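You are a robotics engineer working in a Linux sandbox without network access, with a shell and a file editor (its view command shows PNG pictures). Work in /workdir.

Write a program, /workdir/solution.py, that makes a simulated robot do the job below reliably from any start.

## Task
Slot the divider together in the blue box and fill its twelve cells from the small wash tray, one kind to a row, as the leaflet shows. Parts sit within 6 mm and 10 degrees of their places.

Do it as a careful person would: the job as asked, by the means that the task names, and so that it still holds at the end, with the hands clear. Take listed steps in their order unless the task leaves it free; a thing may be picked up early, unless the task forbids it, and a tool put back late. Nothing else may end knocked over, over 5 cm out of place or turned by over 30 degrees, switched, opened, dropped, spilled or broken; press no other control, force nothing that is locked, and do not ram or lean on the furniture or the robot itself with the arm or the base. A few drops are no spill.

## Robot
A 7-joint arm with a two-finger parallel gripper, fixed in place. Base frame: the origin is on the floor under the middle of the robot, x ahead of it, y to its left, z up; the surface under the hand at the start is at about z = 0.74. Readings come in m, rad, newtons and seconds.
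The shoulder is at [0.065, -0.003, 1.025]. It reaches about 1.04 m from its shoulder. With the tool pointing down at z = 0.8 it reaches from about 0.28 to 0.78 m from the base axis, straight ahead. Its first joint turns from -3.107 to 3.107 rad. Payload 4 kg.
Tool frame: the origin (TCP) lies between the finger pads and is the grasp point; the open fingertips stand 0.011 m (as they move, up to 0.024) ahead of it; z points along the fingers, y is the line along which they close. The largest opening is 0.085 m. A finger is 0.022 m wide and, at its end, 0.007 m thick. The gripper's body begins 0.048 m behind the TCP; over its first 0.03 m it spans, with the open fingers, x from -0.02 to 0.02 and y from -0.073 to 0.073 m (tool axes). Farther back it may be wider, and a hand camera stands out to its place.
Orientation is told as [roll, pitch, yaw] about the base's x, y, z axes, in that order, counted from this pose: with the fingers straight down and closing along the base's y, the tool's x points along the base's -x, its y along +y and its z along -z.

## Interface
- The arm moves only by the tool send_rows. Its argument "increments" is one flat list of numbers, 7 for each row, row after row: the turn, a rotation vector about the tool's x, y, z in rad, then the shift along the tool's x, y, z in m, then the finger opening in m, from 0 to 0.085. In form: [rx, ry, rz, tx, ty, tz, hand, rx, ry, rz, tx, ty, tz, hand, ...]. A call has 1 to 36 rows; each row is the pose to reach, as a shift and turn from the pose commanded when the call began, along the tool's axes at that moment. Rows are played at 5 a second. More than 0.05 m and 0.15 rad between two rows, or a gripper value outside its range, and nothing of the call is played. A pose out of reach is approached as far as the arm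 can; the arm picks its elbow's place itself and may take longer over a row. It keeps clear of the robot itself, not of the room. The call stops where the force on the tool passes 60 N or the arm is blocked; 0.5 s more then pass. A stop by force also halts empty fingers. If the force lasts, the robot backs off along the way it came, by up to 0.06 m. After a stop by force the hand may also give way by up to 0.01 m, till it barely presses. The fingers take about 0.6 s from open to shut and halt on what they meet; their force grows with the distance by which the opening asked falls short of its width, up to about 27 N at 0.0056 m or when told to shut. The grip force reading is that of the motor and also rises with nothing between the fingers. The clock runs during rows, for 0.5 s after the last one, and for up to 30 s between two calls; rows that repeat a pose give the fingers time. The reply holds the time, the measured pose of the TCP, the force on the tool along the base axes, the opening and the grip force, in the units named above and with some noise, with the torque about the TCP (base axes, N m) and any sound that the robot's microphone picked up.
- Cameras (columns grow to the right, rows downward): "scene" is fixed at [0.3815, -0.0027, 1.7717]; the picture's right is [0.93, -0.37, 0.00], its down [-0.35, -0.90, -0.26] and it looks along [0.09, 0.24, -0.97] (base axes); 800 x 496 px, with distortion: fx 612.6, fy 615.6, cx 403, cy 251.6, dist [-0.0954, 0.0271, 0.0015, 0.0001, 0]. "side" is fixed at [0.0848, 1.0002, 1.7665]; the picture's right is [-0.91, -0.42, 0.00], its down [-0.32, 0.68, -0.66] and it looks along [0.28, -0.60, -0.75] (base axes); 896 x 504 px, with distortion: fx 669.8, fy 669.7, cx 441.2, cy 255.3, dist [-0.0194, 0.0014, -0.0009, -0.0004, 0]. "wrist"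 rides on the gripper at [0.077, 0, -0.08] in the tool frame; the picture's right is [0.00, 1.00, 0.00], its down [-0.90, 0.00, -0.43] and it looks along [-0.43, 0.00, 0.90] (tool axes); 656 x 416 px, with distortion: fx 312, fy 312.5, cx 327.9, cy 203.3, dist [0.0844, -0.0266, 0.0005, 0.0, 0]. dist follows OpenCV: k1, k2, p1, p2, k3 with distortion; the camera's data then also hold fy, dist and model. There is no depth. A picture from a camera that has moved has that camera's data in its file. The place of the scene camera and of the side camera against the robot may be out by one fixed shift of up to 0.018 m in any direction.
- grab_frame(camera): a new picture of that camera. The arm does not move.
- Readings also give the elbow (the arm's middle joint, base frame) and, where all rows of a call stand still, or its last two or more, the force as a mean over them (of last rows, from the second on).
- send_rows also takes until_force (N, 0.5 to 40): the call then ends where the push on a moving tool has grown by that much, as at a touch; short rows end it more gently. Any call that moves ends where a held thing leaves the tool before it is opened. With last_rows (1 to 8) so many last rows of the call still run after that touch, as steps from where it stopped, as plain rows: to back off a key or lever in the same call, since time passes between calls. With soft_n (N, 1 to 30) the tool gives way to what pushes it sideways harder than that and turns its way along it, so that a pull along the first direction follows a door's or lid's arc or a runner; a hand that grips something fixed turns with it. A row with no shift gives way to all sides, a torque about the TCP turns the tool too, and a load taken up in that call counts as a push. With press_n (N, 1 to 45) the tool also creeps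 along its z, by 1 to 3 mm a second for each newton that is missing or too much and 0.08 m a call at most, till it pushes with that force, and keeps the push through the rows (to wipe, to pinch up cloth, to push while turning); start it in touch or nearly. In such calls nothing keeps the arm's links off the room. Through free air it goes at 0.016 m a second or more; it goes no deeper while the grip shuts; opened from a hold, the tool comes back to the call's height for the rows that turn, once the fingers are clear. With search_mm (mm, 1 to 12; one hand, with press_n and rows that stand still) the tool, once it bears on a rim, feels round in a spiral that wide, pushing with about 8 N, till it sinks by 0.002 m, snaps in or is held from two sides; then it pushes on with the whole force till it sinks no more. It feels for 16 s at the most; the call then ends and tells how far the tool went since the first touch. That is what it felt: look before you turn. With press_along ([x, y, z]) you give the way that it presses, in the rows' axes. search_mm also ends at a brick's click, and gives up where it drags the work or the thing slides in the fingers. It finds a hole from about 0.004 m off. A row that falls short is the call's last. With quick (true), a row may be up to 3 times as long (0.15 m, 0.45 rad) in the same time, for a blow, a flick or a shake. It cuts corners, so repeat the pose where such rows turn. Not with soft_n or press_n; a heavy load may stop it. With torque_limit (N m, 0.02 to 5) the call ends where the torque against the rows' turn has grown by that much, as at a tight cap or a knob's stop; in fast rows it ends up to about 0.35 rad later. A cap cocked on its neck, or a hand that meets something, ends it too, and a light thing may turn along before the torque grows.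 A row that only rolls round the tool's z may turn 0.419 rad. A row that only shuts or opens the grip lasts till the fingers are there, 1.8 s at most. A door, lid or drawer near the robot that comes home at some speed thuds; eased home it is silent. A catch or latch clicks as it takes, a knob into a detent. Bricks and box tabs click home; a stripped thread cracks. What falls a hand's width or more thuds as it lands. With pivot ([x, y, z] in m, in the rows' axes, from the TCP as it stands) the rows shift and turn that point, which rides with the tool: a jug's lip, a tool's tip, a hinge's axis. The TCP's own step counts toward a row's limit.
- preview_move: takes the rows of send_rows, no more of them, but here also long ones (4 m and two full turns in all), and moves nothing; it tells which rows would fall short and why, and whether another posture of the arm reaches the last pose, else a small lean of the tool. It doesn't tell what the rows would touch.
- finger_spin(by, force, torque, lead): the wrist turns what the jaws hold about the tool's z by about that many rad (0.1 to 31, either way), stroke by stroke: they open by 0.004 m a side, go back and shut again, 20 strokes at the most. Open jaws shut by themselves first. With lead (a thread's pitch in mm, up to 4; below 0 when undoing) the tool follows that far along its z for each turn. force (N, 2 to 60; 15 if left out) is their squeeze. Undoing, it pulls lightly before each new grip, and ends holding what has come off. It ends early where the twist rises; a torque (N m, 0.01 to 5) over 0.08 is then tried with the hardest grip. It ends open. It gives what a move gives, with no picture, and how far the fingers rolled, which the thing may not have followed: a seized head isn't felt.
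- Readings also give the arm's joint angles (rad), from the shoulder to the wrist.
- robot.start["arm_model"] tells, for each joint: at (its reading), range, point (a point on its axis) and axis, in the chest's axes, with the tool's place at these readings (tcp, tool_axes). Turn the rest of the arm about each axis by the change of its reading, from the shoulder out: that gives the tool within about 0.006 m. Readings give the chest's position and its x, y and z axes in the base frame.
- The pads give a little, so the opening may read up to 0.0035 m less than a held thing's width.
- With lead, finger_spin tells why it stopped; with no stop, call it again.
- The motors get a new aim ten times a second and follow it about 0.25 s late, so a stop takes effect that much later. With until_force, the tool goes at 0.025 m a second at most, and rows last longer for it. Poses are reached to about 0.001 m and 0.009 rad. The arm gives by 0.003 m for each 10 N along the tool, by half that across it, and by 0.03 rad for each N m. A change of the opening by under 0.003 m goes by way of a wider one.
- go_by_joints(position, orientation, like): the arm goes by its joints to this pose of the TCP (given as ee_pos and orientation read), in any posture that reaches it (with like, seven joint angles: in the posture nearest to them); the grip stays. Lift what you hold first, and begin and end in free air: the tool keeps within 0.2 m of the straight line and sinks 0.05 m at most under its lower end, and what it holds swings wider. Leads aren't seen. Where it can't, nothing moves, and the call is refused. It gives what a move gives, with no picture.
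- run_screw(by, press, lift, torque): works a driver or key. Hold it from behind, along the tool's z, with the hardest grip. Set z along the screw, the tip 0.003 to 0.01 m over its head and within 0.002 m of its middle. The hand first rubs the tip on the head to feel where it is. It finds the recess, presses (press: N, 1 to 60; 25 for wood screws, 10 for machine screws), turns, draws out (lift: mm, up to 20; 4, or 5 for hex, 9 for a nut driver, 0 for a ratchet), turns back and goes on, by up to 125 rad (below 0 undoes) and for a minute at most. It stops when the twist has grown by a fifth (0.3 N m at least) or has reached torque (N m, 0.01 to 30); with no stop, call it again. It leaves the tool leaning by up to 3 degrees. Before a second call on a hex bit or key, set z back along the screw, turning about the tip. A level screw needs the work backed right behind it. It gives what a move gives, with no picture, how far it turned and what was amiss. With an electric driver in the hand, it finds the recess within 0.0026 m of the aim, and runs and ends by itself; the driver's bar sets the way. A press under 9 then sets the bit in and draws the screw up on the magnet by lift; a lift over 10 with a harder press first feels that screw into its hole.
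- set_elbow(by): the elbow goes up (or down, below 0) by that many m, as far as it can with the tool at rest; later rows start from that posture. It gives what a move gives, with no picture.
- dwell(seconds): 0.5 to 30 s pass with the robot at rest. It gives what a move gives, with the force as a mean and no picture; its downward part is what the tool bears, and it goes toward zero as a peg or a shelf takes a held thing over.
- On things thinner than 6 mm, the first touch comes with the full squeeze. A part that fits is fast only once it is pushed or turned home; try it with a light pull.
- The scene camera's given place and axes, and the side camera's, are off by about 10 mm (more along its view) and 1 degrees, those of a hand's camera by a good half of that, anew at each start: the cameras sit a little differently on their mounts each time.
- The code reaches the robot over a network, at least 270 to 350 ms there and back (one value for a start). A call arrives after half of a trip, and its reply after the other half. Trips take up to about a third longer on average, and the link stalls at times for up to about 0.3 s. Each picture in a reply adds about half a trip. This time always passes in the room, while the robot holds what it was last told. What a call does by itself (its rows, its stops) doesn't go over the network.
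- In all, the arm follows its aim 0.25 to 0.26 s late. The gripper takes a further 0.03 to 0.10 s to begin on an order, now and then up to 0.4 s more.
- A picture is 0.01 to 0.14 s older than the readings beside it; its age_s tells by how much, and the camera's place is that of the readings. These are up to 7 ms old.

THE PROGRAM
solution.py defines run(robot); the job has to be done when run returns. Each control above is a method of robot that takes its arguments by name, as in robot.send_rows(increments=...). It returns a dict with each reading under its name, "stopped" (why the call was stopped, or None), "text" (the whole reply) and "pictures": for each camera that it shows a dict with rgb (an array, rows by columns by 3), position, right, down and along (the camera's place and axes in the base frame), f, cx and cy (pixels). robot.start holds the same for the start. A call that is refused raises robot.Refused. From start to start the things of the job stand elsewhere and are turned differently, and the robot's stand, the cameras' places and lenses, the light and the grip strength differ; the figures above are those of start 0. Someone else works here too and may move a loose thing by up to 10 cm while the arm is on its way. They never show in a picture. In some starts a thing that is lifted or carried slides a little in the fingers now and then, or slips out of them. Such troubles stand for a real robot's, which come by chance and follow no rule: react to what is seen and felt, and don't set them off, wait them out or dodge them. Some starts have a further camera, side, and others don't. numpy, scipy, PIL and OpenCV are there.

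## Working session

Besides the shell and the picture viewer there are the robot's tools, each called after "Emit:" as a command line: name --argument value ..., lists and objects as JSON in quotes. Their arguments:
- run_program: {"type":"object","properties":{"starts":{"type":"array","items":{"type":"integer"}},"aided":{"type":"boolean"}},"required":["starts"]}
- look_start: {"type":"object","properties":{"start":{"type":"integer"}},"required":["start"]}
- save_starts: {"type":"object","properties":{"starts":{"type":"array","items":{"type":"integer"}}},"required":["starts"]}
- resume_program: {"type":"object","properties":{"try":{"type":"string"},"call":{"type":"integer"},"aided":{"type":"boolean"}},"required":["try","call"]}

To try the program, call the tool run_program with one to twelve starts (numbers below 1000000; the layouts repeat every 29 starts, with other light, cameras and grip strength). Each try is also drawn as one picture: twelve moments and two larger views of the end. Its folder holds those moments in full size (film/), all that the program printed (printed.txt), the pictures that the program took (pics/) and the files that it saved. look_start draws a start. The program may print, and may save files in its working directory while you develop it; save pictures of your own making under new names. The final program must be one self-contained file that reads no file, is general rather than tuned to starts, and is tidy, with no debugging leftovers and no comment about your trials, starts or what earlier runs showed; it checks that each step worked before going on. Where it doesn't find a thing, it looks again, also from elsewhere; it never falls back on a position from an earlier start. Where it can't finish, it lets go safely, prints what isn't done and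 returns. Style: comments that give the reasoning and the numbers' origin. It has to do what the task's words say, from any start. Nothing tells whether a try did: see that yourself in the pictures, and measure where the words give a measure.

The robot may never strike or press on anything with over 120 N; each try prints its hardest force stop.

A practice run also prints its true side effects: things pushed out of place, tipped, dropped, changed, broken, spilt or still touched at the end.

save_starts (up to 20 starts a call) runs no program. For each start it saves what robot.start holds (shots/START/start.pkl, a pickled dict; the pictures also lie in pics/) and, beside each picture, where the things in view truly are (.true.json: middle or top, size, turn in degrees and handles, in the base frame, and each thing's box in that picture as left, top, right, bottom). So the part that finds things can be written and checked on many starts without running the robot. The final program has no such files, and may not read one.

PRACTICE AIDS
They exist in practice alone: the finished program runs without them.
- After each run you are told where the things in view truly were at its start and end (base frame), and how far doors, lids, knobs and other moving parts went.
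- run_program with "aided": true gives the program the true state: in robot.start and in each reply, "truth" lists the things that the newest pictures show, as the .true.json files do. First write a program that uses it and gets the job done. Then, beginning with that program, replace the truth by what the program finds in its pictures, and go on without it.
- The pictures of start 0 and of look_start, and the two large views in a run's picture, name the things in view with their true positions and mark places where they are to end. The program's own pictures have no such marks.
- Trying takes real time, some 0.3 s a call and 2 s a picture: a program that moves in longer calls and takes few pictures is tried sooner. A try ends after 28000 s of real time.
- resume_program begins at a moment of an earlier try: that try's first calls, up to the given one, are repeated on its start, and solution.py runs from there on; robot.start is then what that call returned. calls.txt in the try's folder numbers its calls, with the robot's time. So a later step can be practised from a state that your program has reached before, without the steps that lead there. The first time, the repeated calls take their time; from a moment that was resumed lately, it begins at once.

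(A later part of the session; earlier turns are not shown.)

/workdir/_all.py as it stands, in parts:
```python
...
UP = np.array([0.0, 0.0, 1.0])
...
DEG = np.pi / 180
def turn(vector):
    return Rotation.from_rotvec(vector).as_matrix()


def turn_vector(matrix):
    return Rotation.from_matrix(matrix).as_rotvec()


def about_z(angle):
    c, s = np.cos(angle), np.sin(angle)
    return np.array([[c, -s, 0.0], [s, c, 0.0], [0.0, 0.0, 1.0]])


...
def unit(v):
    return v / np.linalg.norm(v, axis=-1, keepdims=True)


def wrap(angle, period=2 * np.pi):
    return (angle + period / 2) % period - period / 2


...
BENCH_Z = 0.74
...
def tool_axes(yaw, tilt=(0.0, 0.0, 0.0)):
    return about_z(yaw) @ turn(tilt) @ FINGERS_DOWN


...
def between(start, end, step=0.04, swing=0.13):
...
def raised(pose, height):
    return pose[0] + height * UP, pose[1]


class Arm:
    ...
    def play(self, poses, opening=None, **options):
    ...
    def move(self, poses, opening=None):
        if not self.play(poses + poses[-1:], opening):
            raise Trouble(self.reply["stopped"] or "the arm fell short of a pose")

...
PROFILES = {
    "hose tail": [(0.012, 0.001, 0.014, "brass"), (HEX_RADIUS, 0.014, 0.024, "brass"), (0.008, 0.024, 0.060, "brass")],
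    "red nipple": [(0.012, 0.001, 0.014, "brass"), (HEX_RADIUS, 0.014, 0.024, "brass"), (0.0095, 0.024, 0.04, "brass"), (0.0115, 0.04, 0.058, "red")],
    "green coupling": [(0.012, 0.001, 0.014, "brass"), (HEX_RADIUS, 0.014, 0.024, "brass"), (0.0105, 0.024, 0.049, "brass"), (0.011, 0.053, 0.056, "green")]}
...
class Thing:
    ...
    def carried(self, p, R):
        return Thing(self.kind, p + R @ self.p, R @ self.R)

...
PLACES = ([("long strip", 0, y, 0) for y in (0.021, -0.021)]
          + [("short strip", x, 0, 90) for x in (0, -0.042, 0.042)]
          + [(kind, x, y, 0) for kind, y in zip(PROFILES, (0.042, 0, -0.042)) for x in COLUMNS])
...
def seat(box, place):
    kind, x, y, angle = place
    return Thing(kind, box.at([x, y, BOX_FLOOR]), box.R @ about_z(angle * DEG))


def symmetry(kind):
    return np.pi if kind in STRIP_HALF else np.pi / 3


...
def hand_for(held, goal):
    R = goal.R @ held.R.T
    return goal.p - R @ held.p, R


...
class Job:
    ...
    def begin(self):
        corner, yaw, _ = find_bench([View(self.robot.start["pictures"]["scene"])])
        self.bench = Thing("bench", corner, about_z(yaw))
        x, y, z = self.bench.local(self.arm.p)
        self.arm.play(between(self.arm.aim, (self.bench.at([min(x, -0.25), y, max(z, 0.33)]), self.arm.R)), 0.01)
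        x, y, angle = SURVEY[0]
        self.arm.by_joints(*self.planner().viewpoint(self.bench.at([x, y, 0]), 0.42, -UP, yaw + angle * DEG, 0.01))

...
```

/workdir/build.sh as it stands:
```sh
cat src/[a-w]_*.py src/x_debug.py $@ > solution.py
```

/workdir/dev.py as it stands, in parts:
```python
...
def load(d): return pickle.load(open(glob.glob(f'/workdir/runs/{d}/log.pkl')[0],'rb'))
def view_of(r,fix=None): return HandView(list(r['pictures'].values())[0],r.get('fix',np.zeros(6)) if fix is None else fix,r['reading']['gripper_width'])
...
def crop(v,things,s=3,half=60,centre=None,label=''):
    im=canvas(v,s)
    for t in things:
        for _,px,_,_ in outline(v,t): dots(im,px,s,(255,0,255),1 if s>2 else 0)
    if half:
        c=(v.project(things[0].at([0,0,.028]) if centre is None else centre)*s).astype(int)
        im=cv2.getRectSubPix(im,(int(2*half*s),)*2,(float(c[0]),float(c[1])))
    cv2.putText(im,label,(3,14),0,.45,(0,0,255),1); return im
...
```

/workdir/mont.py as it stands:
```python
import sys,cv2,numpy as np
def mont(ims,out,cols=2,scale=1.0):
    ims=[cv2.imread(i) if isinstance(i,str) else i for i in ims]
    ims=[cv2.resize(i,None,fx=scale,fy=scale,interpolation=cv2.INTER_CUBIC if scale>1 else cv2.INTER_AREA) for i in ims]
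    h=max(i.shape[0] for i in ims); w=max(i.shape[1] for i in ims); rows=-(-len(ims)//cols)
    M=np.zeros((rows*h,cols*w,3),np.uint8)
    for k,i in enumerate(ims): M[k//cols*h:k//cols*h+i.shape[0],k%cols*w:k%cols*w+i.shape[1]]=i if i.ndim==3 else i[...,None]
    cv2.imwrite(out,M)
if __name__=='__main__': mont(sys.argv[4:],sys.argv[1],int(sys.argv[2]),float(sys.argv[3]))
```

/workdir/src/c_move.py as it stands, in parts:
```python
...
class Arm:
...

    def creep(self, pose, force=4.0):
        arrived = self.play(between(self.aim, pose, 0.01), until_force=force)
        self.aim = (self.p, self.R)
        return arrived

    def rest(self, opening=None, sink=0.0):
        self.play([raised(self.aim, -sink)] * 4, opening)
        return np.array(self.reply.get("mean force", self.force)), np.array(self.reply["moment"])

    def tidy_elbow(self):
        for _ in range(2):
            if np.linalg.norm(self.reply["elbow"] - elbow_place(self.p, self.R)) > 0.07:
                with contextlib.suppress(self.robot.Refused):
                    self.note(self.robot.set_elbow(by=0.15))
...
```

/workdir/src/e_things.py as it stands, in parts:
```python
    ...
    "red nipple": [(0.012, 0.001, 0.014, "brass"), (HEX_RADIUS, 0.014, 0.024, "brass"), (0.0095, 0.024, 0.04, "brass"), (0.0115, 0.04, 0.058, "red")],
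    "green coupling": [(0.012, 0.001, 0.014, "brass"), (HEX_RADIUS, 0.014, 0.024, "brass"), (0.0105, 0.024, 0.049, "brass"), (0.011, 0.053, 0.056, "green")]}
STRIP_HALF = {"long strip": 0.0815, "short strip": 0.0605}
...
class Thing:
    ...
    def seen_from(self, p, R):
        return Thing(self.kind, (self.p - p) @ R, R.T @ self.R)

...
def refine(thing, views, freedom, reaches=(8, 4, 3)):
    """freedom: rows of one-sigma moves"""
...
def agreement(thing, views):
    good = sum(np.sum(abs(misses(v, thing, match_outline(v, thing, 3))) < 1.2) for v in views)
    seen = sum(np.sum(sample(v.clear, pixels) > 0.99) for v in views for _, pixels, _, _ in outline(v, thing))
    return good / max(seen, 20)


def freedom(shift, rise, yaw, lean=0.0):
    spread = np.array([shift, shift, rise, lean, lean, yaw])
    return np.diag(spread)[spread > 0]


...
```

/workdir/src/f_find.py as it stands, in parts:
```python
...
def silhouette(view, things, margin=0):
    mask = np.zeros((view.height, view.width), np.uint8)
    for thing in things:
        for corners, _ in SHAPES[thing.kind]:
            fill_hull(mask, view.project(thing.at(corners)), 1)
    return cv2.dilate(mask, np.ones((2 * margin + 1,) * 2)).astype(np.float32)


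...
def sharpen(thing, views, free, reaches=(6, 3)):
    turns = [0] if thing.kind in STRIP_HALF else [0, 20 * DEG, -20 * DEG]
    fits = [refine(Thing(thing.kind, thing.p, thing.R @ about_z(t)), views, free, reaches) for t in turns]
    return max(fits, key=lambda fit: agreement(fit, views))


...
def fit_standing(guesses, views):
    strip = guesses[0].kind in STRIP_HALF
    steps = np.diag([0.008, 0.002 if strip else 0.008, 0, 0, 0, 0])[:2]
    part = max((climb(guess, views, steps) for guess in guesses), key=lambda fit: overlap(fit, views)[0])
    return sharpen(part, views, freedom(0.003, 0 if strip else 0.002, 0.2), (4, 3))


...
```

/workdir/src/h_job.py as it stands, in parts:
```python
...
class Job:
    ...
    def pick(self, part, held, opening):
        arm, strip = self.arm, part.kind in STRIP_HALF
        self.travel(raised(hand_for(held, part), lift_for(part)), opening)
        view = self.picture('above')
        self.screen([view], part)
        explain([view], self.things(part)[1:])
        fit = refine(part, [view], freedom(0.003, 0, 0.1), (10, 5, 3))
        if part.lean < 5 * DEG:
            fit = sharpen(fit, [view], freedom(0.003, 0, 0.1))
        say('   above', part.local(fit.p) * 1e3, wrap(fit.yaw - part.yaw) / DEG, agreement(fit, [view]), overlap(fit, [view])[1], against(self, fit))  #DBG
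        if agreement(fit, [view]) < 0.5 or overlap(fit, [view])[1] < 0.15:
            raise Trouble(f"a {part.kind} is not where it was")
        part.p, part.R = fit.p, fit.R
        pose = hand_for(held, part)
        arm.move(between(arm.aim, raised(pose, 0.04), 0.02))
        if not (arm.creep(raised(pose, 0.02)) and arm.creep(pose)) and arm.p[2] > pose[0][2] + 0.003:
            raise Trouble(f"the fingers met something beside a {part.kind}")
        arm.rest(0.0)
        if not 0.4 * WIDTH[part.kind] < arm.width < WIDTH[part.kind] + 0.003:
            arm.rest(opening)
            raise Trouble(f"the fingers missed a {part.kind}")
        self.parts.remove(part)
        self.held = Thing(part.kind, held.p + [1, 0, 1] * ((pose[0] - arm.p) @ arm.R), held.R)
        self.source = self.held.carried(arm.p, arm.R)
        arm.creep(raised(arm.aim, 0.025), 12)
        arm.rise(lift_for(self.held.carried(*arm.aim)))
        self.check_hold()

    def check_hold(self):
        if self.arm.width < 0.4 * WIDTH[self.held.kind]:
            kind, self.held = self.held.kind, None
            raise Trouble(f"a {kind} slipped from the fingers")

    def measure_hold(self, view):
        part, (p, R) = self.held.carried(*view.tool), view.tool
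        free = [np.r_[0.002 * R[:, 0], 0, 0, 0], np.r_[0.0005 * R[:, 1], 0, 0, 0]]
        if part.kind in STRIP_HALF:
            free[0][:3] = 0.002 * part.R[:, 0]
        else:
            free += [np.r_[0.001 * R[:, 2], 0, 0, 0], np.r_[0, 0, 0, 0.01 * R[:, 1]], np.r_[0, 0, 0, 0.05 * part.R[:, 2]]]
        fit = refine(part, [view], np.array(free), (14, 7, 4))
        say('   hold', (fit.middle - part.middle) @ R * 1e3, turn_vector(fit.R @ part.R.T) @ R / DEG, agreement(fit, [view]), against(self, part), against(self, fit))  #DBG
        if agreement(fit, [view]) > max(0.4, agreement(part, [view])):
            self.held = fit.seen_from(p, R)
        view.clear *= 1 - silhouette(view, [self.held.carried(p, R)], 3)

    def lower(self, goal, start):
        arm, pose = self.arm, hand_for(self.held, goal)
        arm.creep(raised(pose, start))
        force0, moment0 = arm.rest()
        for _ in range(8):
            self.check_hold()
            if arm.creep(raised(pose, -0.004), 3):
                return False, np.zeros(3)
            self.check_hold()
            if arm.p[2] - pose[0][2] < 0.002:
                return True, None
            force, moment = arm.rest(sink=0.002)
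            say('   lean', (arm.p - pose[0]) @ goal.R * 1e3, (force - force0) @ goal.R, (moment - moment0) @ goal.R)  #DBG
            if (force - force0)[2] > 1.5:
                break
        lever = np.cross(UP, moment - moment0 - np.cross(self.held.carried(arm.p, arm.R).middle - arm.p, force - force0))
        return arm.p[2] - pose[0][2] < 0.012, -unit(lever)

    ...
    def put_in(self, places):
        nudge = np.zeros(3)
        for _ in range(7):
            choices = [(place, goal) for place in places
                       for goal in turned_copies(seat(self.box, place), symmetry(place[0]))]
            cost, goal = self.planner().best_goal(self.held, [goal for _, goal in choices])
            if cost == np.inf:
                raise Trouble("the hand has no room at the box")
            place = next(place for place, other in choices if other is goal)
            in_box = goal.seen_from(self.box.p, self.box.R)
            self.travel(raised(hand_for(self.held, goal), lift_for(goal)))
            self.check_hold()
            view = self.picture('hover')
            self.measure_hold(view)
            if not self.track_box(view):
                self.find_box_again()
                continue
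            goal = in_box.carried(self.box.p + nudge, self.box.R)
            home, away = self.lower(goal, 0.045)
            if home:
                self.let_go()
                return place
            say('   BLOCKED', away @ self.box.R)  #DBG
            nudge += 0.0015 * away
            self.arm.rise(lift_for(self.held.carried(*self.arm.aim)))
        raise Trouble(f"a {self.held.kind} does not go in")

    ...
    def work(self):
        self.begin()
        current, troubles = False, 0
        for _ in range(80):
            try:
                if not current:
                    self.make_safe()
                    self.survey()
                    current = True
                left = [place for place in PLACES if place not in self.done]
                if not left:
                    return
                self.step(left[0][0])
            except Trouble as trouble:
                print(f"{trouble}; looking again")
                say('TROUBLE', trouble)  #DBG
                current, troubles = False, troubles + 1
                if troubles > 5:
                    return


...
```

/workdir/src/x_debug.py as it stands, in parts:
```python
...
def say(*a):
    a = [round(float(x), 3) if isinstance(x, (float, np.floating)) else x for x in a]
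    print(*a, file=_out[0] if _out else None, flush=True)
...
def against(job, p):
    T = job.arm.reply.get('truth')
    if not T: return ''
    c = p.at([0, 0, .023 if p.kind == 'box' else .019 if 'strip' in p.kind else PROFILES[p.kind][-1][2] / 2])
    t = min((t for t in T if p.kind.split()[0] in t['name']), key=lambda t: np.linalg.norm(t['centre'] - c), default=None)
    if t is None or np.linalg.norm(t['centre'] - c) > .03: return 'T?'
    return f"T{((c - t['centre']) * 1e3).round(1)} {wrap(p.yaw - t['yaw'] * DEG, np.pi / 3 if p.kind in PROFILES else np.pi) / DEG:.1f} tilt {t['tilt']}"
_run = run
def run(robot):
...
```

```bash
cd /workdir && cat > t16.py <<'E'
from dev import *
D=load('010_start0'); ims=[]
H=[k for k,r in enumerate(D['log']) if r['tag']=='hover' and r['held'][0] in PROFILES]
for k in [H[0],H[3],H[7],H[10],H[11],H[13]]:
    r=D['log'][k]; v=view_of(r); part=Thing(*r['held']).carried(*v.tool)
    ims.append(crop(v,[part],3,75,label=str(k)))
mont(ims,'v/a.png',3)
E
python t16.py
```

```text
(no output)
```

View /workdir/v/a.png

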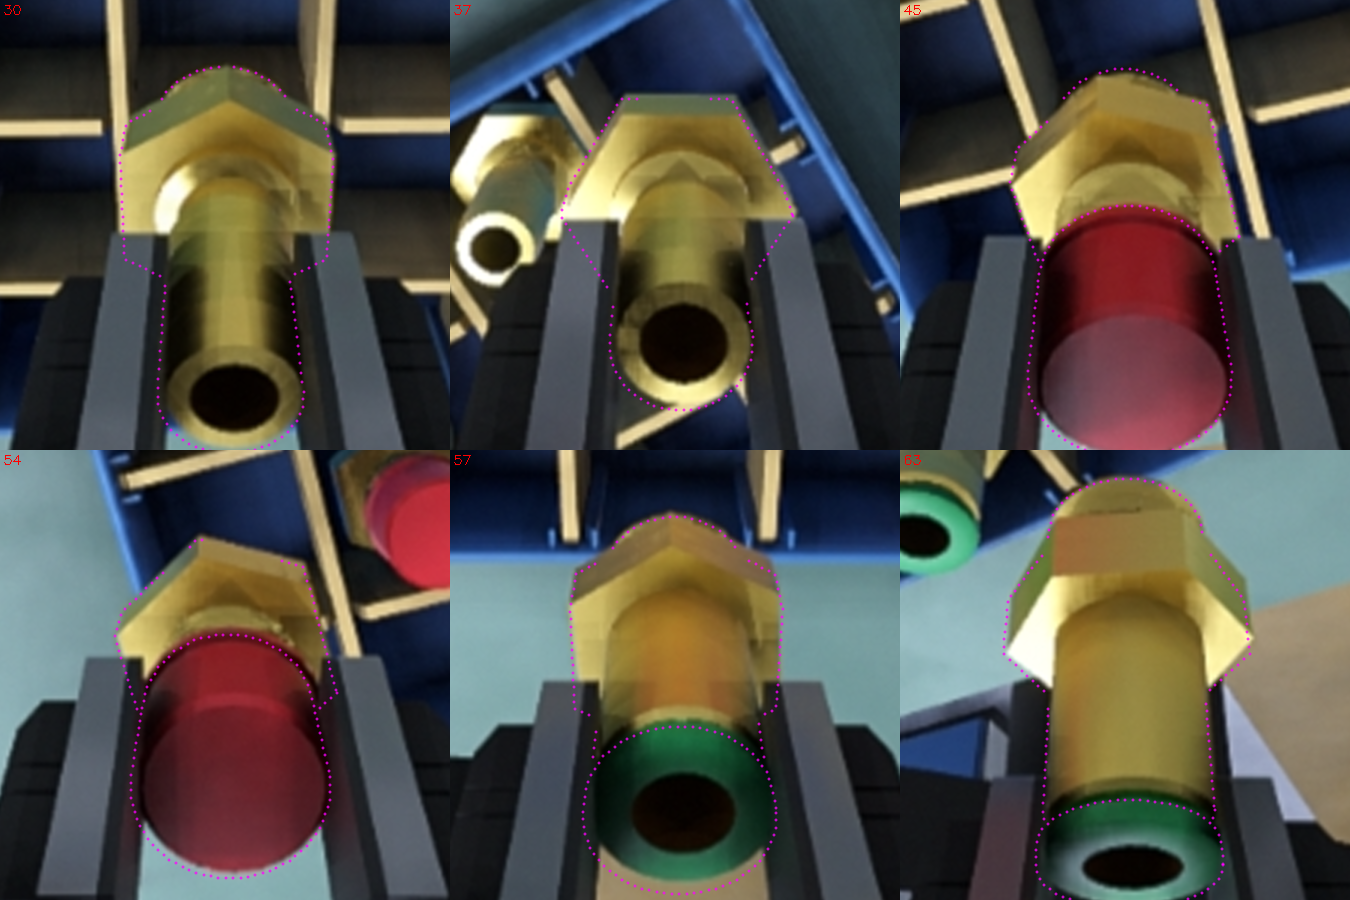

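```bash
cd /workdir && cat > src/x_exp.py <<'E'
def _run(robot):
    job = Job(robot); job.begin(); arm = job.arm; rng = np.random.default_rng(1)
    global say
    S = say; say = lambda *a: None
    def e(pose): return np.r_[(arm.p - pose[0]) * 1e3, turn_vector(arm.R @ pose[1].T) * 1e3].round(1)
    for k in range(12):
        pose = (np.array([.47, .24, .87]) + rng.uniform(-1, 1, 3) * [.06, .06, 0], tool_axes(3.6 + rng.uniform(-1.3, 1.3)))
        arm.move(between(arm.aim, raised(pose, .08)), 0.0); S('--', k % 3, e(raised(pose, .08)))
        opt = dict(until_force=4) if k % 3 != 2 else {}
        for h in (.045, .045, .045, .037, .029, .02, .01, 0):
            arm.play(between(arm.aim, raised(pose, h), .005), **opt); S(h, e(raised(pose, h)))
            if k % 3 == 1 and h == .045: arm.aim = (arm.p, arm.R)
E
sh build.sh src/x_exp.py
```

```text
(no output)
```

Emit:
run_program --starts '[0]' --aided true

```text
start 0: the program ran to its end; ended at 182 s after 110 calls; force stops 0; side effects: none; picture: runs/011_start0/film.png
truly, at the start (base frame, m): blue divider box middle [0.471, 0.244, 0.763], turned -40.0 degrees; long divider strip middle [0.379, 0.502, 0.771], turned -63.0 degrees; long divider strip middle [0.346, 0.484, 0.771], turned -63.0 degrees; short divider strip middle [0.312, 0.467, 0.771], turned -63.0 degrees; short divider strip middle [0.278, 0.45, 0.771], turned -63.0 degrees; short divider strip middle [0.244, 0.432, 0.771], turned -63.0 degrees; brass hose tail middle [0.609, 0.318, 0.77], turned 135.0 degrees; brass hose tail middle [0.465, 0.061, 0.77], turned -98.0 degrees; brass hose tail middle [0.866, 0.233, 0.77], turned 135.0 degrees; brass hose tail middle [0.512, 0.021, 0.77], turned 107.0 degrees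; red capped nipple middle [0.583, -0.057, 0.769], turned 97.0 degrees; red capped nipple middle [0.426, 0.126, 0.769], turned -97.0 degrees; red capped nipple middle [0.299, 0.254, 0.769], turned 78.0 degrees; red capped nipple middle [0.736, 0.137, 0.775], turned 146.0 degrees; green collared coupling middle [0.771, 0.005, 0.768], turned -80.0 degrees; green collared coupling middle [0.547, 0.332, 0.768], turned 98.0 degrees
truly, at the end (base frame, m): blue divider box middle [0.471, 0.244, 0.763], turned -40.0 degrees; long divider strip middle [0.379, 0.502, 0.771], turned -63.0 degrees; long divider strip middle [0.346, 0.484, 0.771], turned -63.0 degrees; short divider strip middle [0.312, 0.467, 0.771], turned -63.0 degrees; short divider strip middle [0.278, 0.45, 0.771], turned -63.0 degrees; short divider strip middle [0.244, 0.432, 0.771], turned -63.0 degrees; brass hose tail middle [0.609, 0.318, 0.77], turned 135.0 degrees; brass hose tail middle [0.465, 0.061, 0.77], turned -98.0 degrees; brass hose tail middle [0.866, 0.233, 0.77], turned 135.0 degrees; brass hose tail middle [0.512, 0.021, 0.77], turned 107.0 degrees; red capped nipple middle [0.583, -0.057, 0.769], turned 97.0 degrees; red capped nipple middle [0.426, 0.126, 0.769], turned -97.0 degrees; red capped nipple middle [0.299, 0.254, 0.769], turned 78.0 degrees; red capped nipple middle [0.736, 0.137, 0.775], turned 146.0 degrees; green collared coupling middle [0.771, 0.005, 0.768], turned -80.0 degrees; green collared coupling middle [0.547, 0.332, 0.768], turned 98.0 degrees
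```

```bash
cd /workdir && head -82 runs/011_start0/out.txt
```

```text
   play 2  t 1.3 err [ 1.5  0.6 -1.3] [ 4. -2.  0.] z 1.069 F [-0.2  0.   0. ] w 0.009 
-- 0 [-0.1  1.5  0.8  2.   0.1 -0.3]
0.045 [ 0.9 -0.9  0.2  1.9  2.1 -1.3]
0.045 [ 0.9 -0.7  0.7  2.   0.1 -1.3]
0.045 [ 0.9 -0.7  0.6  2.   0.1 -1.3]
0.037 [ 0.6 -0.1 -0.5  1.9  2.1 -1.3]
0.029 [-1.2 -1.1  0.1  2.   0.1 -1.3]
0.02 [ 0.4 -0.8  1.3  2.   0.1 -1.3]
0.01 [ 0.7 -0.3  1.6  1.9  2.1 -1.3]
0 [-1.4 -0.4  0.6  1.9  2.1 -1.3]
-- 1 [-0.2 -0.1 -0.4  0.4 -2.  -0.7]
0.045 [-1.4  1.  -0.9  0.   0.   1.3]
0.045 [ 0.8 -0.8 -0.2  0.4 -2.   1.3]
0.045 [ 0.2  0.8  0.   0.4 -2.  -0.7]
0.037 [ 0.8 -1.9  0.6  0.   0.  -0.7]
0.029 [ 0.3 -0.1  1.8  0.4 -2.   0.3]
0.02 [ 0.7 -0.1  0.8  0.4 -2.   0.3]
0.01 [-0.2 -0.8  1.6  0.   0.   0.3]
0 [ 0.2 -2.2  1.8  0.   0.  -0.7]
-- 2 [ 3.8 -0.7  1.7  0.6  2.8 -3. ]
0.045 [-1.4 -1.2  0.2  0.1  3.6 -3. ]
0.045 [-1.1 -1.1  0.7  0.1  3.6 -3. ]
0.045 [-1.1 -1.1  0.7  0.1  3.6 -3. ]
0.037 [ 0.4 -1.5  0.6  0.1  3.6 -3. ]
0.029 [ 0.1 -2.6  0.2  0.1  3.6 -3. ]
0.02 [ 0.3 -1.6  2.   0.1  3.6 -3. ]
0.01 [-0.5 -0.1  2.3  0.1  3.6 -3. ]
0 [ 0.1 -1.1  1.6  0.1  3.6 -3. ]
-- 0 [ 0.6  0.7  1.2 -0.9 -0.3  1.1]
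0.045 [-0.3 -1.5  0.5 -0.7  1.9  1.1]
0.045 [-0.4 -1.4  1.1  0.   0.   1.1]
0.045 [-0.4 -1.4  1.  -0.7  1.9  1.1]
0.037 [ 0.1 -0.7  1.  -0.7  1.9  1.1]
0.029 [ 0.9 -1.1  1.4 -0.7  1.9  3.1]
0.02 [ 1.  -1.9  1.2 -0.7  1.9  3.1]
0.01 [-0.4 -0.7  1.7 -0.7  1.9  3.1]
0 [ 0.1 -0.4  1.1 -0.7  1.9  3.1]
-- 1 [ 0.1 -1.3  0.6  2.  -0.3 -4. ]
0.045 [ 0.1 -0.2  0.9  0.3  2.  -3. ]
0.045 [-0.1 -0.2  0.2  0.3  2.  -3. ]
0.045 [-0.1 -0.2  0.1 -0.2 -1.   6. ]
0.037 [ 0.2  0.8  0.5  0.   0.  -3. ]
0.029 [ 0.7 -0.1  0.1  0.   0.  -3. ]
0.02 [ 0.2 -1.1  0.   0.3  2.  -3. ]
0.01 [ 0.2 -1.1  1.   0.   0.  -3. ]
0 [ 0.7 -0.4 -0.1  2.  -0.3 -3. ]
-- 2 [-0.   0.2 -1.8 -3.  -0.4  0.3]
0.045 [ 0.3 -0.9  0.  -3.  -0.4  0.3]
0.045 [ 0.3 -0.9  0.1 -3.  -0.4  0.3]
0.045 [ 0.3 -0.9  0.  -3.  -0.4  0.3]
0.037 [ 0.1 -1.7  0.3 -4.  -0.5 -1.7]
0.029 [ 0.1 -1.   0.1 -4.  -0.5 -1.7]
0.02 [-0.3 -0.   0.5 -3.  -0.4  0.3]
0.01 [ 0.6 -0.7  0.6 -4.  -0.5 -0.7]
0 [ 0.7 -0.8 -0.1 -3.  -0.4  0.3]
-- 0 [ 0.8 -1.6  0.9 -1.9  1.2 -3.9]
0.045 [ 0.3 -0.2  0.2 -1.6  3.2 -1.9]
0.045 [ 0.6 -0.1  0.7  0.1  1.  -1.9]
0.045 [ 0.6 -0.1  0.6 -1.9  1.2 -1.9]
0.037 [ 0.2 -1.1  0.5 -1.9  1.2 -1.9]
0.029 [-0.1 -0.9  1.1 -1.9  1.2 -1.9]
0.02 [ 0.4 -0.7 -0.2 -1.9  1.2 -1.9]
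0.01 [ 0.7 -1.1 -0.5 -1.9  1.2 -1.9]
0 [ 0.7 -0.8 -0.3  0.1  1.  -1.9]
-- 1 [ 0.5 -2.1  1.3  3.4 -2.1 -2.3]
0.045 [ 0.  -0.8 -0.2  1.   1.7 -0.3]
0.045 [ 0.2  0.3  0.3  2.7  0.7 -0.3]
0.045 [ 0.2  0.  -0.7 -6.   3.6 -1.3]
0.037 [ 0.5 -0.7  1.5  3.4 -2.1 -1.3]
0.029 [ 0.3 -0.5  0.4  1.7 -1.  -1.3]
0.02 [-0.2 -0.3  0.8  3.4 -2.1 -1.3]
0.01 [-0.3 -0.8  0.5  1.7 -1.  -1.3]
0 [-0.4 -0.4  0.8  1.7 -1.  -1.3]
-- 2 [ 0.1 -0.7  0.9 -0.2 -9.   1.2]
0.045 [ 0.7 -0.9  1.4 -0.3 -9.  -0.8]
0.045 [ 0.7 -0.8  1.6 -0.3 -9.  -0.8]
0.045 [ 0.7 -0.8  1.5 -0.3 -9.  -0.8]
0.037 [-0.4 -0.3  1.  -0.3 -9.  -0.8]
0.029 [ 0.7 -0.5  1.1 -0.3 -9.  -0.8]
0.02 [ 1.1 -0.3  1.3 -0.3 -9.  -0.8]
0.01 [ 0.9 -1.   0.3 -0.3 -9.  -0.8]
0 [ 0.1 -0.   0.8 -0.3 -9.  -0.8]
```

```bash
cd /workdir && python - <<'E'
s=open('src/c_move.py').read()
old=s[s.index("    def creep"):s.index("    def rest")]
new='''    def creep(self, pose, force=4.0):
        return self.play(between(self.aim, pose, 0.01), until_force=force)

    def settle(self, pose):
        if not self.creep(pose):
            return False
        for _ in range(2):
            if np.linalg.norm(self.p - pose[0]) > 0.0008:
                self.aim = (self.p, self.aim[1])
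                self.creep(pose)
        return True

'''
s=s.replace(old,new)
open('src/c_move.py','w').write(s)

s=open('src/h_job.py').read()
s=s.replace("if not (arm.creep(raised(pose, 0.02)) and arm.creep(pose)) and arm.p[2]","if not (arm.settle(pose) or arm.settle(pose)) and arm.p[2]")
old=s[s.index("    def measure_hold"):s.index("        for _ in range(8):\n            self.check_hold()")]
new='''    def measure_hold(self, view):
        part, (p, R) = self.held.carried(*view.tool), view.tool
        spread = np.diag([0.0005, 0.0003, 0.0002, 0, 0.003, 0 if part.kind in STRIP_HALF else 0.02])
        free = (spread @ np.kron(np.eye(2), np.c_[np.cross(R[:, 1], part.R[:, 2]), R[:, 1], part.R[:, 2]].T))[spread.any(1)]
        fit = refine(part, [view], free, (5, 3))
        a0 = agreement(fit, [view])  #DBG
        if agreement(fit, [view]) < 0.6:
            pad = p + R @ [0, 0, 0.012]
            slid = []
            for across, down, pitch in itertools.product((0, 0.003, -0.003), (0, 0.004, 0.008), range(-16, 17, 4)):
                swing = turn(pitch * DEG * R[:, 1])
                slid.append(Thing(part.kind, pad + swing @ (part.p - pad) + across * unit(free[0, :3]) - down * UP, swing @ part.R))
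            slid.sort(key=lambda guess: -agreement(guess, [view]))
            other = max((refine(guess, [view], 3 * free, (5, 3)) for guess in slid[:4]), key=lambda g: agreement(g, [view]))
            if agreement(other, [view]) > agreement(fit, [view]) + 0.15:
                fit = other
        say('   hold', (fit.middle - part.middle) @ R * 1e3, turn_vector(fit.R @ part.R.T) @ R / DEG, a0, agreement(fit, [view]), against(self, part), against(self, fit))  #DBG
        self.held = fit.seen_from(p, R)
        view.clear *= 1 - silhouette(view, [fit], 3)

    def lower(self, goal, entry):
        arm, pose = self.arm, hand_for(self.held, goal)
        force0, moment0 = arm.rest()
        arm.settle(raised(pose, entry))
'''
s=s.replace(old,new)
s=s.replace("raised(pose, -0.004), 3)","raised(pose, -0.008), 3)")
s=s.replace("self.lower(goal, 0.045)","self.lower(goal, 0.043 if goal.kind in STRIP_HALF else 0.029)")
s=s.replace('''                if not left:
                    return
''','''                if not left:
                    final(self)  #DBG
                    return
''')
open('src/h_job.py','w').write(s)

s=open('src/f_find.py').read()
s=s.replace('''    return sharpen(part, views, freedom(0.003, 0 if strip else 0.002, 0.2), (4, 3))
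''','''    part = sharpen(part, views, freedom(0.003, 0 if strip else 0.002, 0.2), (4, 3))
    for level in (BENCH_Z, BENCH_Z + 0.006):
        if abs(part.p[2] - level) < 0.003:
            part.p[2] = level
    return part
''')
open('src/f_find.py','w').write(s)
s=open('src/e_things.py').read()
s=s.replace('(0.011, 0.053, 0.056, "green")','(0.0107, 0.052, 0.055, "green")')
open('src/e_things.py','w').write(s)
s=open('src/x_debug.py').read()
s=s.replace("_run = run","""def final(job):
    T = job.arm.reply.get('truth')
    if not T: return
    N = {'long divider strip':'long strip','short divider strip':'short strip','brass hose tail':'hose tail','red capped nipple':'red nipple','green collared coupling':'green coupling'}
    b = [t for t in T if 'box' in t['name']][0]; y = job.box.yaw + wrap(b['yaw'] * DEG - job.box.yaw, np.pi)
    box = Thing('box', [*b['centre'][:2], BENCH_Z], about_z(y)); E = []
    for t in T:
        if t['name'] in N:
            g = min((seat(box, p) for p in PLACES if p[0] == N[t['name']]), key=lambda g: np.linalg.norm(g.p[:2] - t['centre'][:2]))
            E.append([np.linalg.norm(g.p - [*t['centre'][:2], t['foot_top_z'][0]]) * 1e3, abs(wrap(g.yaw - t['yaw'] * DEG, symmetry(g.kind))) / DEG, t['tilt']])
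    say('FINAL', len(E), 'worst mm/yaw/tilt', np.max(E, 0))
_run = run""")
open('src/x_debug.py','w').write(s)
E
cat > sumup.py <<'E'
import sys,glob,re,numpy as np
for d in sorted(sum((glob.glob(f'/workdir/runs/{a}*') for a in sys.argv[1:]),[]),key=lambda d:(d.split('_')[0],int(d.split('start')[1].split('_')[0]))):
    L=open(d+'/out.txt').read().splitlines(); cur=''; notes=[]
    for l in L:
        if l.startswith('=='): cur=l.split()[1]
        if 'BLOCKED' in l: notes.append('B:'+cur)
        if 'no look' in l: notes.append('nolook')
        if 'via (' in l: notes.append('via:'+cur)
        if l.strip().startswith('hold'):
            m=re.findall(r'T\[([^\]]*)\] (\S+) tilt (\d+)',l)
            if len(m)==2:
                e=[np.array(x[0].split(),float) for x in m]
                if max(abs(e[0]).max(),abs(e[1]).max())>2.3 or 3<int(m[0][2])<60: notes.append(f'H:{cur}{e[0]}{e[1]}t{m[0][2]}')
        if l.startswith(('TROUBLE','CRASH','FINAL','NOT DONE')): notes.append(l)
        if l.startswith('SURVEY'): notes.append(re.sub(r"[a-z]+ [a-z]+': |'",lambda m:m.group(0)[0].strip("'"),l).replace('SURVEY done','S').replace(' parts',''))
    print(d.split('/')[-1],' | '.join(notes))
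E
sh build.sh
```

```text
(no output)
```

Emit:
run_program --starts '[1,17,46,5]' --aided true

```text
start 1: the program ran to its end; ended at 1150 s after 608 calls; force stops 0; side effects: none; picture: runs/012_start1/film.png
truly, at the start (base frame, m): blue divider box middle [0.453, 0.478, 0.763], turned 44.0 degrees; long divider strip middle [0.393, 0.641, 0.771], turned -66.0 degrees; long divider strip middle [0.359, 0.626, 0.771], turned -66.0 degrees; short divider strip middle [0.324, 0.61, 0.771], turned -66.0 degrees; short divider strip middle [0.289, 0.595, 0.771], turned -66.0 degrees; short divider strip middle [0.254, 0.579, 0.771], turned -66.0 degrees; brass hose tail middle [0.761, 0.184, 0.77], turned 17.0 degrees; brass hose tail middle [0.538, 0.378, 0.77], turned 16.0 degrees; brass hose tail middle [0.474, 0.257, 0.77], turned -63.0 degrees; brass hose tail middle [0.888, 0.277, 0.77], turned 83.0 degrees; red capped nipple middle [0.705, 0.122, 0.769], turned -127.0 degrees; red capped nipple middle [0.581, 0.156, 0.769], turned 110.0 degrees; red capped nipple middle [0.538, 0.196, 0.769], turned 18.0 degrees; red capped nipple middle [0.852, 0.371, 0.769], turned 54.0 degrees; green collared coupling middle [0.697, 0.225, 0.774], turned -176.0 degrees; green collared coupling middle [0.604, 0.425, 0.768], turned -78.0 degrees
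truly, at the end (base frame, m): blue divider box middle [0.453, 0.478, 0.763], turned 45.0 degrees; long divider strip middle [0.438, 0.493, 0.765], turned -135.0 degrees; long divider strip middle [0.468, 0.463, 0.765], turned -135.0 degrees; short divider strip middle [0.483, 0.507, 0.765], turned -45.0 degrees; short divider strip middle [0.453, 0.478, 0.765], turned -45.0 degrees; short divider strip middle [0.424, 0.449, 0.765], turned -45.0 degrees; brass hose tail middle [0.378, 0.464, 0.776], turned -17.0 degrees; brass hose tail middle [0.438, 0.522, 0.776], turned 47.0 degrees; brass hose tail middle [0.409, 0.493, 0.776], turned -13.0 degrees; brass hose tail middle [0.468, 0.552, 0.776], turned 165.0 degrees; red capped nipple middle [0.468, 0.492, 0.775], turned -74.0 degrees; red capped nipple middle [0.437, 0.462, 0.775], turned 164.0 degrees; red capped nipple middle [0.407, 0.433, 0.775], turned 43.0 degrees; red capped nipple middle [0.498, 0.523, 0.775], turned 165.0 degrees; green collared coupling middle [0.728, 0.298, 0.77], turned 149.0 degrees; green collared coupling middle [0.529, 0.493, 0.774], turned -134.0 degrees
the box is not where it was; looking again
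the box is not where it was; looking again
the box is not where it was; looking again
the fingers missed a red nipple; looking again
a green coupling slipped from the fingers; looking again
no green coupling can be taken; looking again
done 16

start 17: the program ran to its end; ended at 1261 s after 715 calls; force stops 0; side effects: dv strip is still touched; picture: runs/012_start17/film.png
truly, at the start (base frame, m): blue divider box middle [0.539, 0.425, 0.763], turned -45.0 degrees; long divider strip middle [0.391, 0.543, 0.771], turned -63.0 degrees; long divider strip middle [0.357, 0.526, 0.771], turned -63.0 degrees; short divider strip middle [0.324, 0.509, 0.771], turned -63.0 degrees; short divider strip middle [0.29, 0.492, 0.771], turned -63.0 degrees; short divider strip middle [0.256, 0.474, 0.771], turned -63.0 degrees; brass hose tail middle [0.865, 0.264, 0.77], turned 180.0 degrees; brass hose tail middle [0.746, 0.089, 0.77], turned 97.0 degrees; brass hose tail middle [0.487, 0.266, 0.77], turned 139.0 degrees; brass hose tail middle [0.583, 0.192, 0.776], turned 164.0 degrees; red capped nipple middle [0.628, 0.055, 0.769], turned 109.0 degrees; red capped nipple middle [0.572, 0.285, 0.769], turned 28.0 degrees; red capped nipple middle [0.659, 0.269, 0.775], turned 146.0 degrees; red capped nipple middle [0.794, 0.331, 0.769], turned -39.0 degrees; green collared coupling middle [0.7, 0.004, 0.768], turned -106.0 degrees; green collared coupling middle [0.541, 0.133, 0.768], turned -65.0 degrees
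truly, at the end (base frame, m): blue divider box middle [0.538, 0.42, 0.763], turned -45.0 degrees; long divider strip middle [0.392, 0.543, 0.771], turned -63.0 degrees; long divider strip middle [0.554, 0.434, 0.765], turned 135.0 degrees; short divider strip middle [0.538, 0.419, 0.842], turned -135.0 degrees; short divider strip middle [0.275, 0.48, 0.767], turned -63.0 degrees; short divider strip middle [0.509, 0.419, 0.765], turned 134.0 degrees; brass hose tail middle [0.865, 0.264, 0.77], turned 180.0 degrees; brass hose tail middle [0.746, 0.089, 0.77], turned 97.0 degrees; brass hose tail middle [0.487, 0.266, 0.77], turned 139.0 degrees; brass hose tail middle [0.583, 0.192, 0.776], turned 164.0 degrees; red capped nipple middle [0.628, 0.055, 0.769], turned 109.0 degrees; red capped nipple middle [0.572, 0.285, 0.769], turned 28.0 degrees; red capped nipple middle [0.659, 0.269, 0.775], turned 146.0 degrees; red capped nipple middle [0.794, 0.331, 0.769], turned -39.0 degrees; green collared coupling middle [0.7, 0.004, 0.768], turned -106.0 degrees; green collared coupling middle [0.541, 0.133, 0.768], turned -65.0 degrees
a long strip does not go in; looking again
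a long strip does not go in; looking again
a short strip does not go in; looking again
a short strip does not go in; looking again
a short strip does not go in; looking again
a short strip does not go in; looking again
done 2

start 46: the program ran to its end; ended at 936 s after 509 calls; force stops 0; side effects: none; picture: runs/012_start46/film.png
truly, at the start (base frame, m): blue divider box middle [0.539, 0.425, 0.763], turned -45.0 degrees; long divider strip middle [0.391, 0.543, 0.771], turned -63.0 degrees; long divider strip middle [0.357, 0.526, 0.771], turned -63.0 degrees; short divider strip middle [0.324, 0.509, 0.771], turned -63.0 degrees; short divider strip middle [0.29, 0.492, 0.771], turned -63.0 degrees; short divider strip middle [0.256, 0.474, 0.771], turned -63.0 degrees; brass hose tail middle [0.865, 0.264, 0.77], turned 180.0 degrees; brass hose tail middle [0.746, 0.089, 0.77], turned 97.0 degrees; brass hose tail middle [0.487, 0.266, 0.77], turned 139.0 degrees; brass hose tail middle [0.583, 0.192, 0.776], turned 164.0 degrees; red capped nipple middle [0.628, 0.055, 0.769], turned 109.0 degrees; red capped nipple middle [0.572, 0.285, 0.769], turned 28.0 degrees; red capped nipple middle [0.659, 0.269, 0.775], turned 146.0 degrees; red capped nipple middle [0.794, 0.331, 0.769], turned -39.0 degrees; green collared coupling middle [0.7, 0.004, 0.768], turned -106.0 degrees; green collared coupling middle [0.541, 0.133, 0.768], turned -65.0 degrees
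truly, at the end (base frame, m): blue divider box middle [0.537, 0.424, 0.763], turned -44.0 degrees; long divider strip middle [0.552, 0.44, 0.765], turned 136.0 degrees; long divider strip middle [0.523, 0.41, 0.765], turned 136.0 degrees; short divider strip middle [0.567, 0.396, 0.765], turned -134.0 degrees; short divider strip middle [0.507, 0.454, 0.765], turned -134.0 degrees; short divider strip middle [0.537, 0.425, 0.765], turned -134.0 degrees; brass hose tail middle [0.611, 0.41, 0.776], turned -164.0 degrees; brass hose tail middle [0.521, 0.5, 0.776], turned 136.0 degrees; brass hose tail middle [0.582, 0.442, 0.776], turned 136.0 degrees; brass hose tail middle [0.55, 0.468, 0.776], turned -164.0 degrees; red capped nipple middle [0.523, 0.438, 0.775], turned 136.0 degrees; red capped nipple middle [0.552, 0.41, 0.775], turned 16.0 degrees; red capped nipple middle [0.586, 0.38, 0.775], turned 135.0 degrees; red capped nipple middle [0.493, 0.468, 0.775], turned 15.0 degrees; green collared coupling middle [0.55, 0.354, 0.774], turned 76.0 degrees; green collared coupling middle [0.494, 0.409, 0.774], turned -44.0 degrees
a green coupling does not sit as it should; looking again
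no short strip can be taken; looking again
no short strip can be taken; looking again
no short strip can be taken; looking again
no short strip can be taken; looking again
no short strip can be taken; looking again
done 16

start 5: the program ran to its end; ended at 780 s after 434 calls; force stops 0; side effects: none; picture: runs/012_start5/film.png
truly, at the start (base frame, m): blue divider box middle [0.507, 0.144, 0.763], turned -114.0 degrees; long divider strip middle [0.679, 0.382, 0.771], turned -75.0 degrees; long divider strip middle [0.643, 0.372, 0.771], turned -75.0 degrees; short divider strip middle [0.606, 0.362, 0.771], turned -75.0 degrees; short divider strip middle [0.569, 0.353, 0.771], turned -75.0 degrees; short divider strip middle [0.532, 0.343, 0.771], turned -75.0 degrees; brass hose tail middle [0.433, -0.094, 0.77], turned -67.0 degrees; brass hose tail middle [0.643, 0.033, 0.77], turned 45.0 degrees; brass hose tail middle [0.792, -0.223, 0.77], turned -178.0 degrees; brass hose tail middle [0.398, -0.167, 0.77], turned 132.0 degrees; red capped nipple middle [0.492, -0.285, 0.769], turned -30.0 degrees; red capped nipple middle [0.66, -0.13, 0.775], turned 105.0 degrees; red capped nipple middle [0.688, -0.242, 0.769], turned -36.0 degrees; red capped nipple middle [0.473, -0.004, 0.769], turned 37.0 degrees; green collared coupling middle [0.582, -0.29, 0.768], turned -50.0 degrees; green collared coupling middle [0.648, 0.167, 0.768], turned -86.0 degrees
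truly, at the end (base frame, m): blue divider box middle [0.506, 0.143, 0.763], turned -114.0 degrees; long divider strip middle [0.525, 0.135, 0.765], turned 66.0 degrees; long divider strip middle [0.487, 0.152, 0.765], turned -114.0 degrees; short divider strip middle [0.524, 0.182, 0.765], turned 156.0 degrees; short divider strip middle [0.507, 0.144, 0.765], turned 156.0 degrees; short divider strip middle [0.489, 0.106, 0.765], turned 156.0 degrees; brass hose tail middle [0.551, 0.147, 0.776], turned -52.0 degrees; brass hose tail middle [0.573, 0.184, 0.776], turned 65.0 degrees; brass hose tail middle [0.517, 0.071, 0.776], turned 126.0 degrees; brass hose tail middle [0.534, 0.108, 0.776], turned 125.0 degrees; red capped nipple middle [0.532, 0.199, 0.775], turned -53.0 degrees; red capped nipple middle [0.497, 0.124, 0.775], turned 125.0 degrees; red capped nipple middle [0.48, 0.086, 0.775], turned -57.0 degrees; red capped nipple middle [0.515, 0.163, 0.775], turned 65.0 degrees; green collared coupling middle [0.441, 0.102, 0.774], turned -114.0 degrees; green collared coupling middle [0.492, 0.218, 0.774], turned -53.0 degrees
a hose tail does not go in; looking again
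done 17
```

```bash
cd /workdir; python sumup.py 012
```

```text
012_start1 S 0 {r4, g4, h4, l2, s3} [] | TROUBLE the box is not where it was | S 8 {g4, r4, h1} [] | TROUBLE the box is not where it was | S 8 {g4, r4, h1} [] | H:hose[0.7 0.5 3.2][0.7 0.5 3. ]t0 | TROUBLE the box is not where it was | H:hose[-0.6 -0.2  3.4][-0.5 -0.1  3.3]t1 | S 8 {g4, r4, h1} [] | H:red[-0.4 -0.6  2.6][0.3 1.  2. ]t0 | TROUBLE the fingers missed a red nipple | S 12 {g4, r1} [] | TROUBLE a green coupling slipped from the fingers | S 14 {g3} [(green coupling, 97)] | TROUBLE no green coupling can be taken
012_start5 S 0 {r4, g4, h4, s3, l2} [] | H:hose[-0.2  0.1  0.3][-2.8 -0.9 -4.8]t1 | H:hose[-2.7 -0.7 -3.5][-2.8 -0.6 -3.5]t2 | H:hose[-2.9 -0.9 -3.9][-3. -1. -4.]t2 | H:hose[-2.5 -0.1 -3.9][-2.6 -0.1 -3.9]t2 | H:hose[-2.5 -0.5 -4. ][-2.6 -0.5 -4. ]t2 | H:hose[-3.  -0.7 -3.8][-3.1 -0.7 -3.8]t2 | H:hose[-2.8 -0.4 -4.8][-2.8 -0.4 -4.8]t2 | TROUBLE a hose tail does not go in | H:hose[-3.1  0.4 -4.2][-1.8 -0.4 -4.4]t2 | S 7 {g4, r4, h2} [] | H:hose[-0.6 -0.7  0.5][-2.4 -1.2 -2.7]t0 | FINAL 15 worst mm/yaw/tilt [3.16 3.   1.  ]
012_start17 S 0 {r4, g4, h4, l2, s3} [] | H:long[-2.9  3.8  0.8][-2.6  3.4  0.8]t0 | B:long | H:long[-2.8  3.   0.5][ 1.9 -1.5 -1.3]t15 | B:long | H:long[-0.5  0.8 -1.7][ 0.1  0.3 -1.7]t14 | B:long | H:long[ 0.5 -0.4 -1.9][ 0.2 -0.7 -2. ]t15 | B:long | H:long[ 0.4 -1.2  2.5][ 0.3 -1.3  2.3]t15 | B:long | H:long[ 0.4 -1.3  2.3][ 0.4 -1.3  2.1]t15 | B:long | H:long[ 0.7 -0.5  2.8][ 0.6 -0.5  2.6]t14 | B:long | TROUBLE a long strip does not go in | H:long[0.4 1.  3.2][ 3.  -5.2  2. ]t15 | S 0 {r4, h4, g4, l3, s2} [] | H:long[-4.6  4.8  0.9][-4.3  4.5  0.9]t0 | B:long | H:long[-4.9  4.1  0.6][ 0.9 -1.3 -1.2]t15 | B:long | B:long | B:long | H:long[-1.   0.3 -2.1][-1.6  0.8 -5.9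]t12 | B:long | H:long[ 2.5 -1.7 -1.7][ 2.2 -2.  -1.8]t16 | B:long | H:long[ 1.7 -2.1 -2.3][ 1.6 -2.1 -2.5]t14 | B:long | TROUBLE a long strip does not go in | H:long[ 0.   2.5 -2. ][ 0.   2.5 -2.2]t15 | S 1 {r4, g4, h4, l2, s2} [] | H:long[-6.5  6.7  0.5][-6.4  6.5  0.4]t0 | B:long | H:long[-6.1  6.5 -1.4][0.2 0.4 0.5]t15 | B:short | B:short | B:short | B:short | B:short | B:short | B:short | TROUBLE a short strip does not go in | S 2 {r4, g4, h4, l1, s2} [] | B:short | B:short | B:short | B:short | B:short | H:short[0.8 0.  2.8][1.1 0.1 2.7]t0 | B:short | H:short[0.5 0.1 3.4][0.5 0.2 3.3]t1 | B:short | TROUBLE a short strip does not go in | H:short[0.3 0.7 2.5][0.3 0.7 2.5]t1 | S 2 {r4, g4, h4, s2, l1} [] | B:short | B:short | B:short | B:short | B:short | B:short | B:short | TROUBLE a short strip does not go in | S 2 {r4, h4, g4, l1, s4} [(short strip, 89), (short strip, 90), (short strip, 91)] | B:short | B:short | B:short | B:short | B:short | B:short | B:short | TROUBLE a short strip does not go in
012_start46 S 0 {r4, h4, g4, l2, s3} [] | B:short | H:hose[-0.2 -0.   0.7][-2.  -0.6 -2.4]t1 | H:red[-0.2  0.2  0.8][-2.8  0.4 -5.3]t1 | TROUBLE a green coupling does not sit as it should | S 16 {} [] | TROUBLE no short strip can be taken | S 16 {} [] | TROUBLE no short strip can be taken | S 16 {} [] | TROUBLE no short strip can be taken | S 16 {} [] | TROUBLE no short strip can be taken | S 16 {} [] | TROUBLE no short strip can be taken
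```

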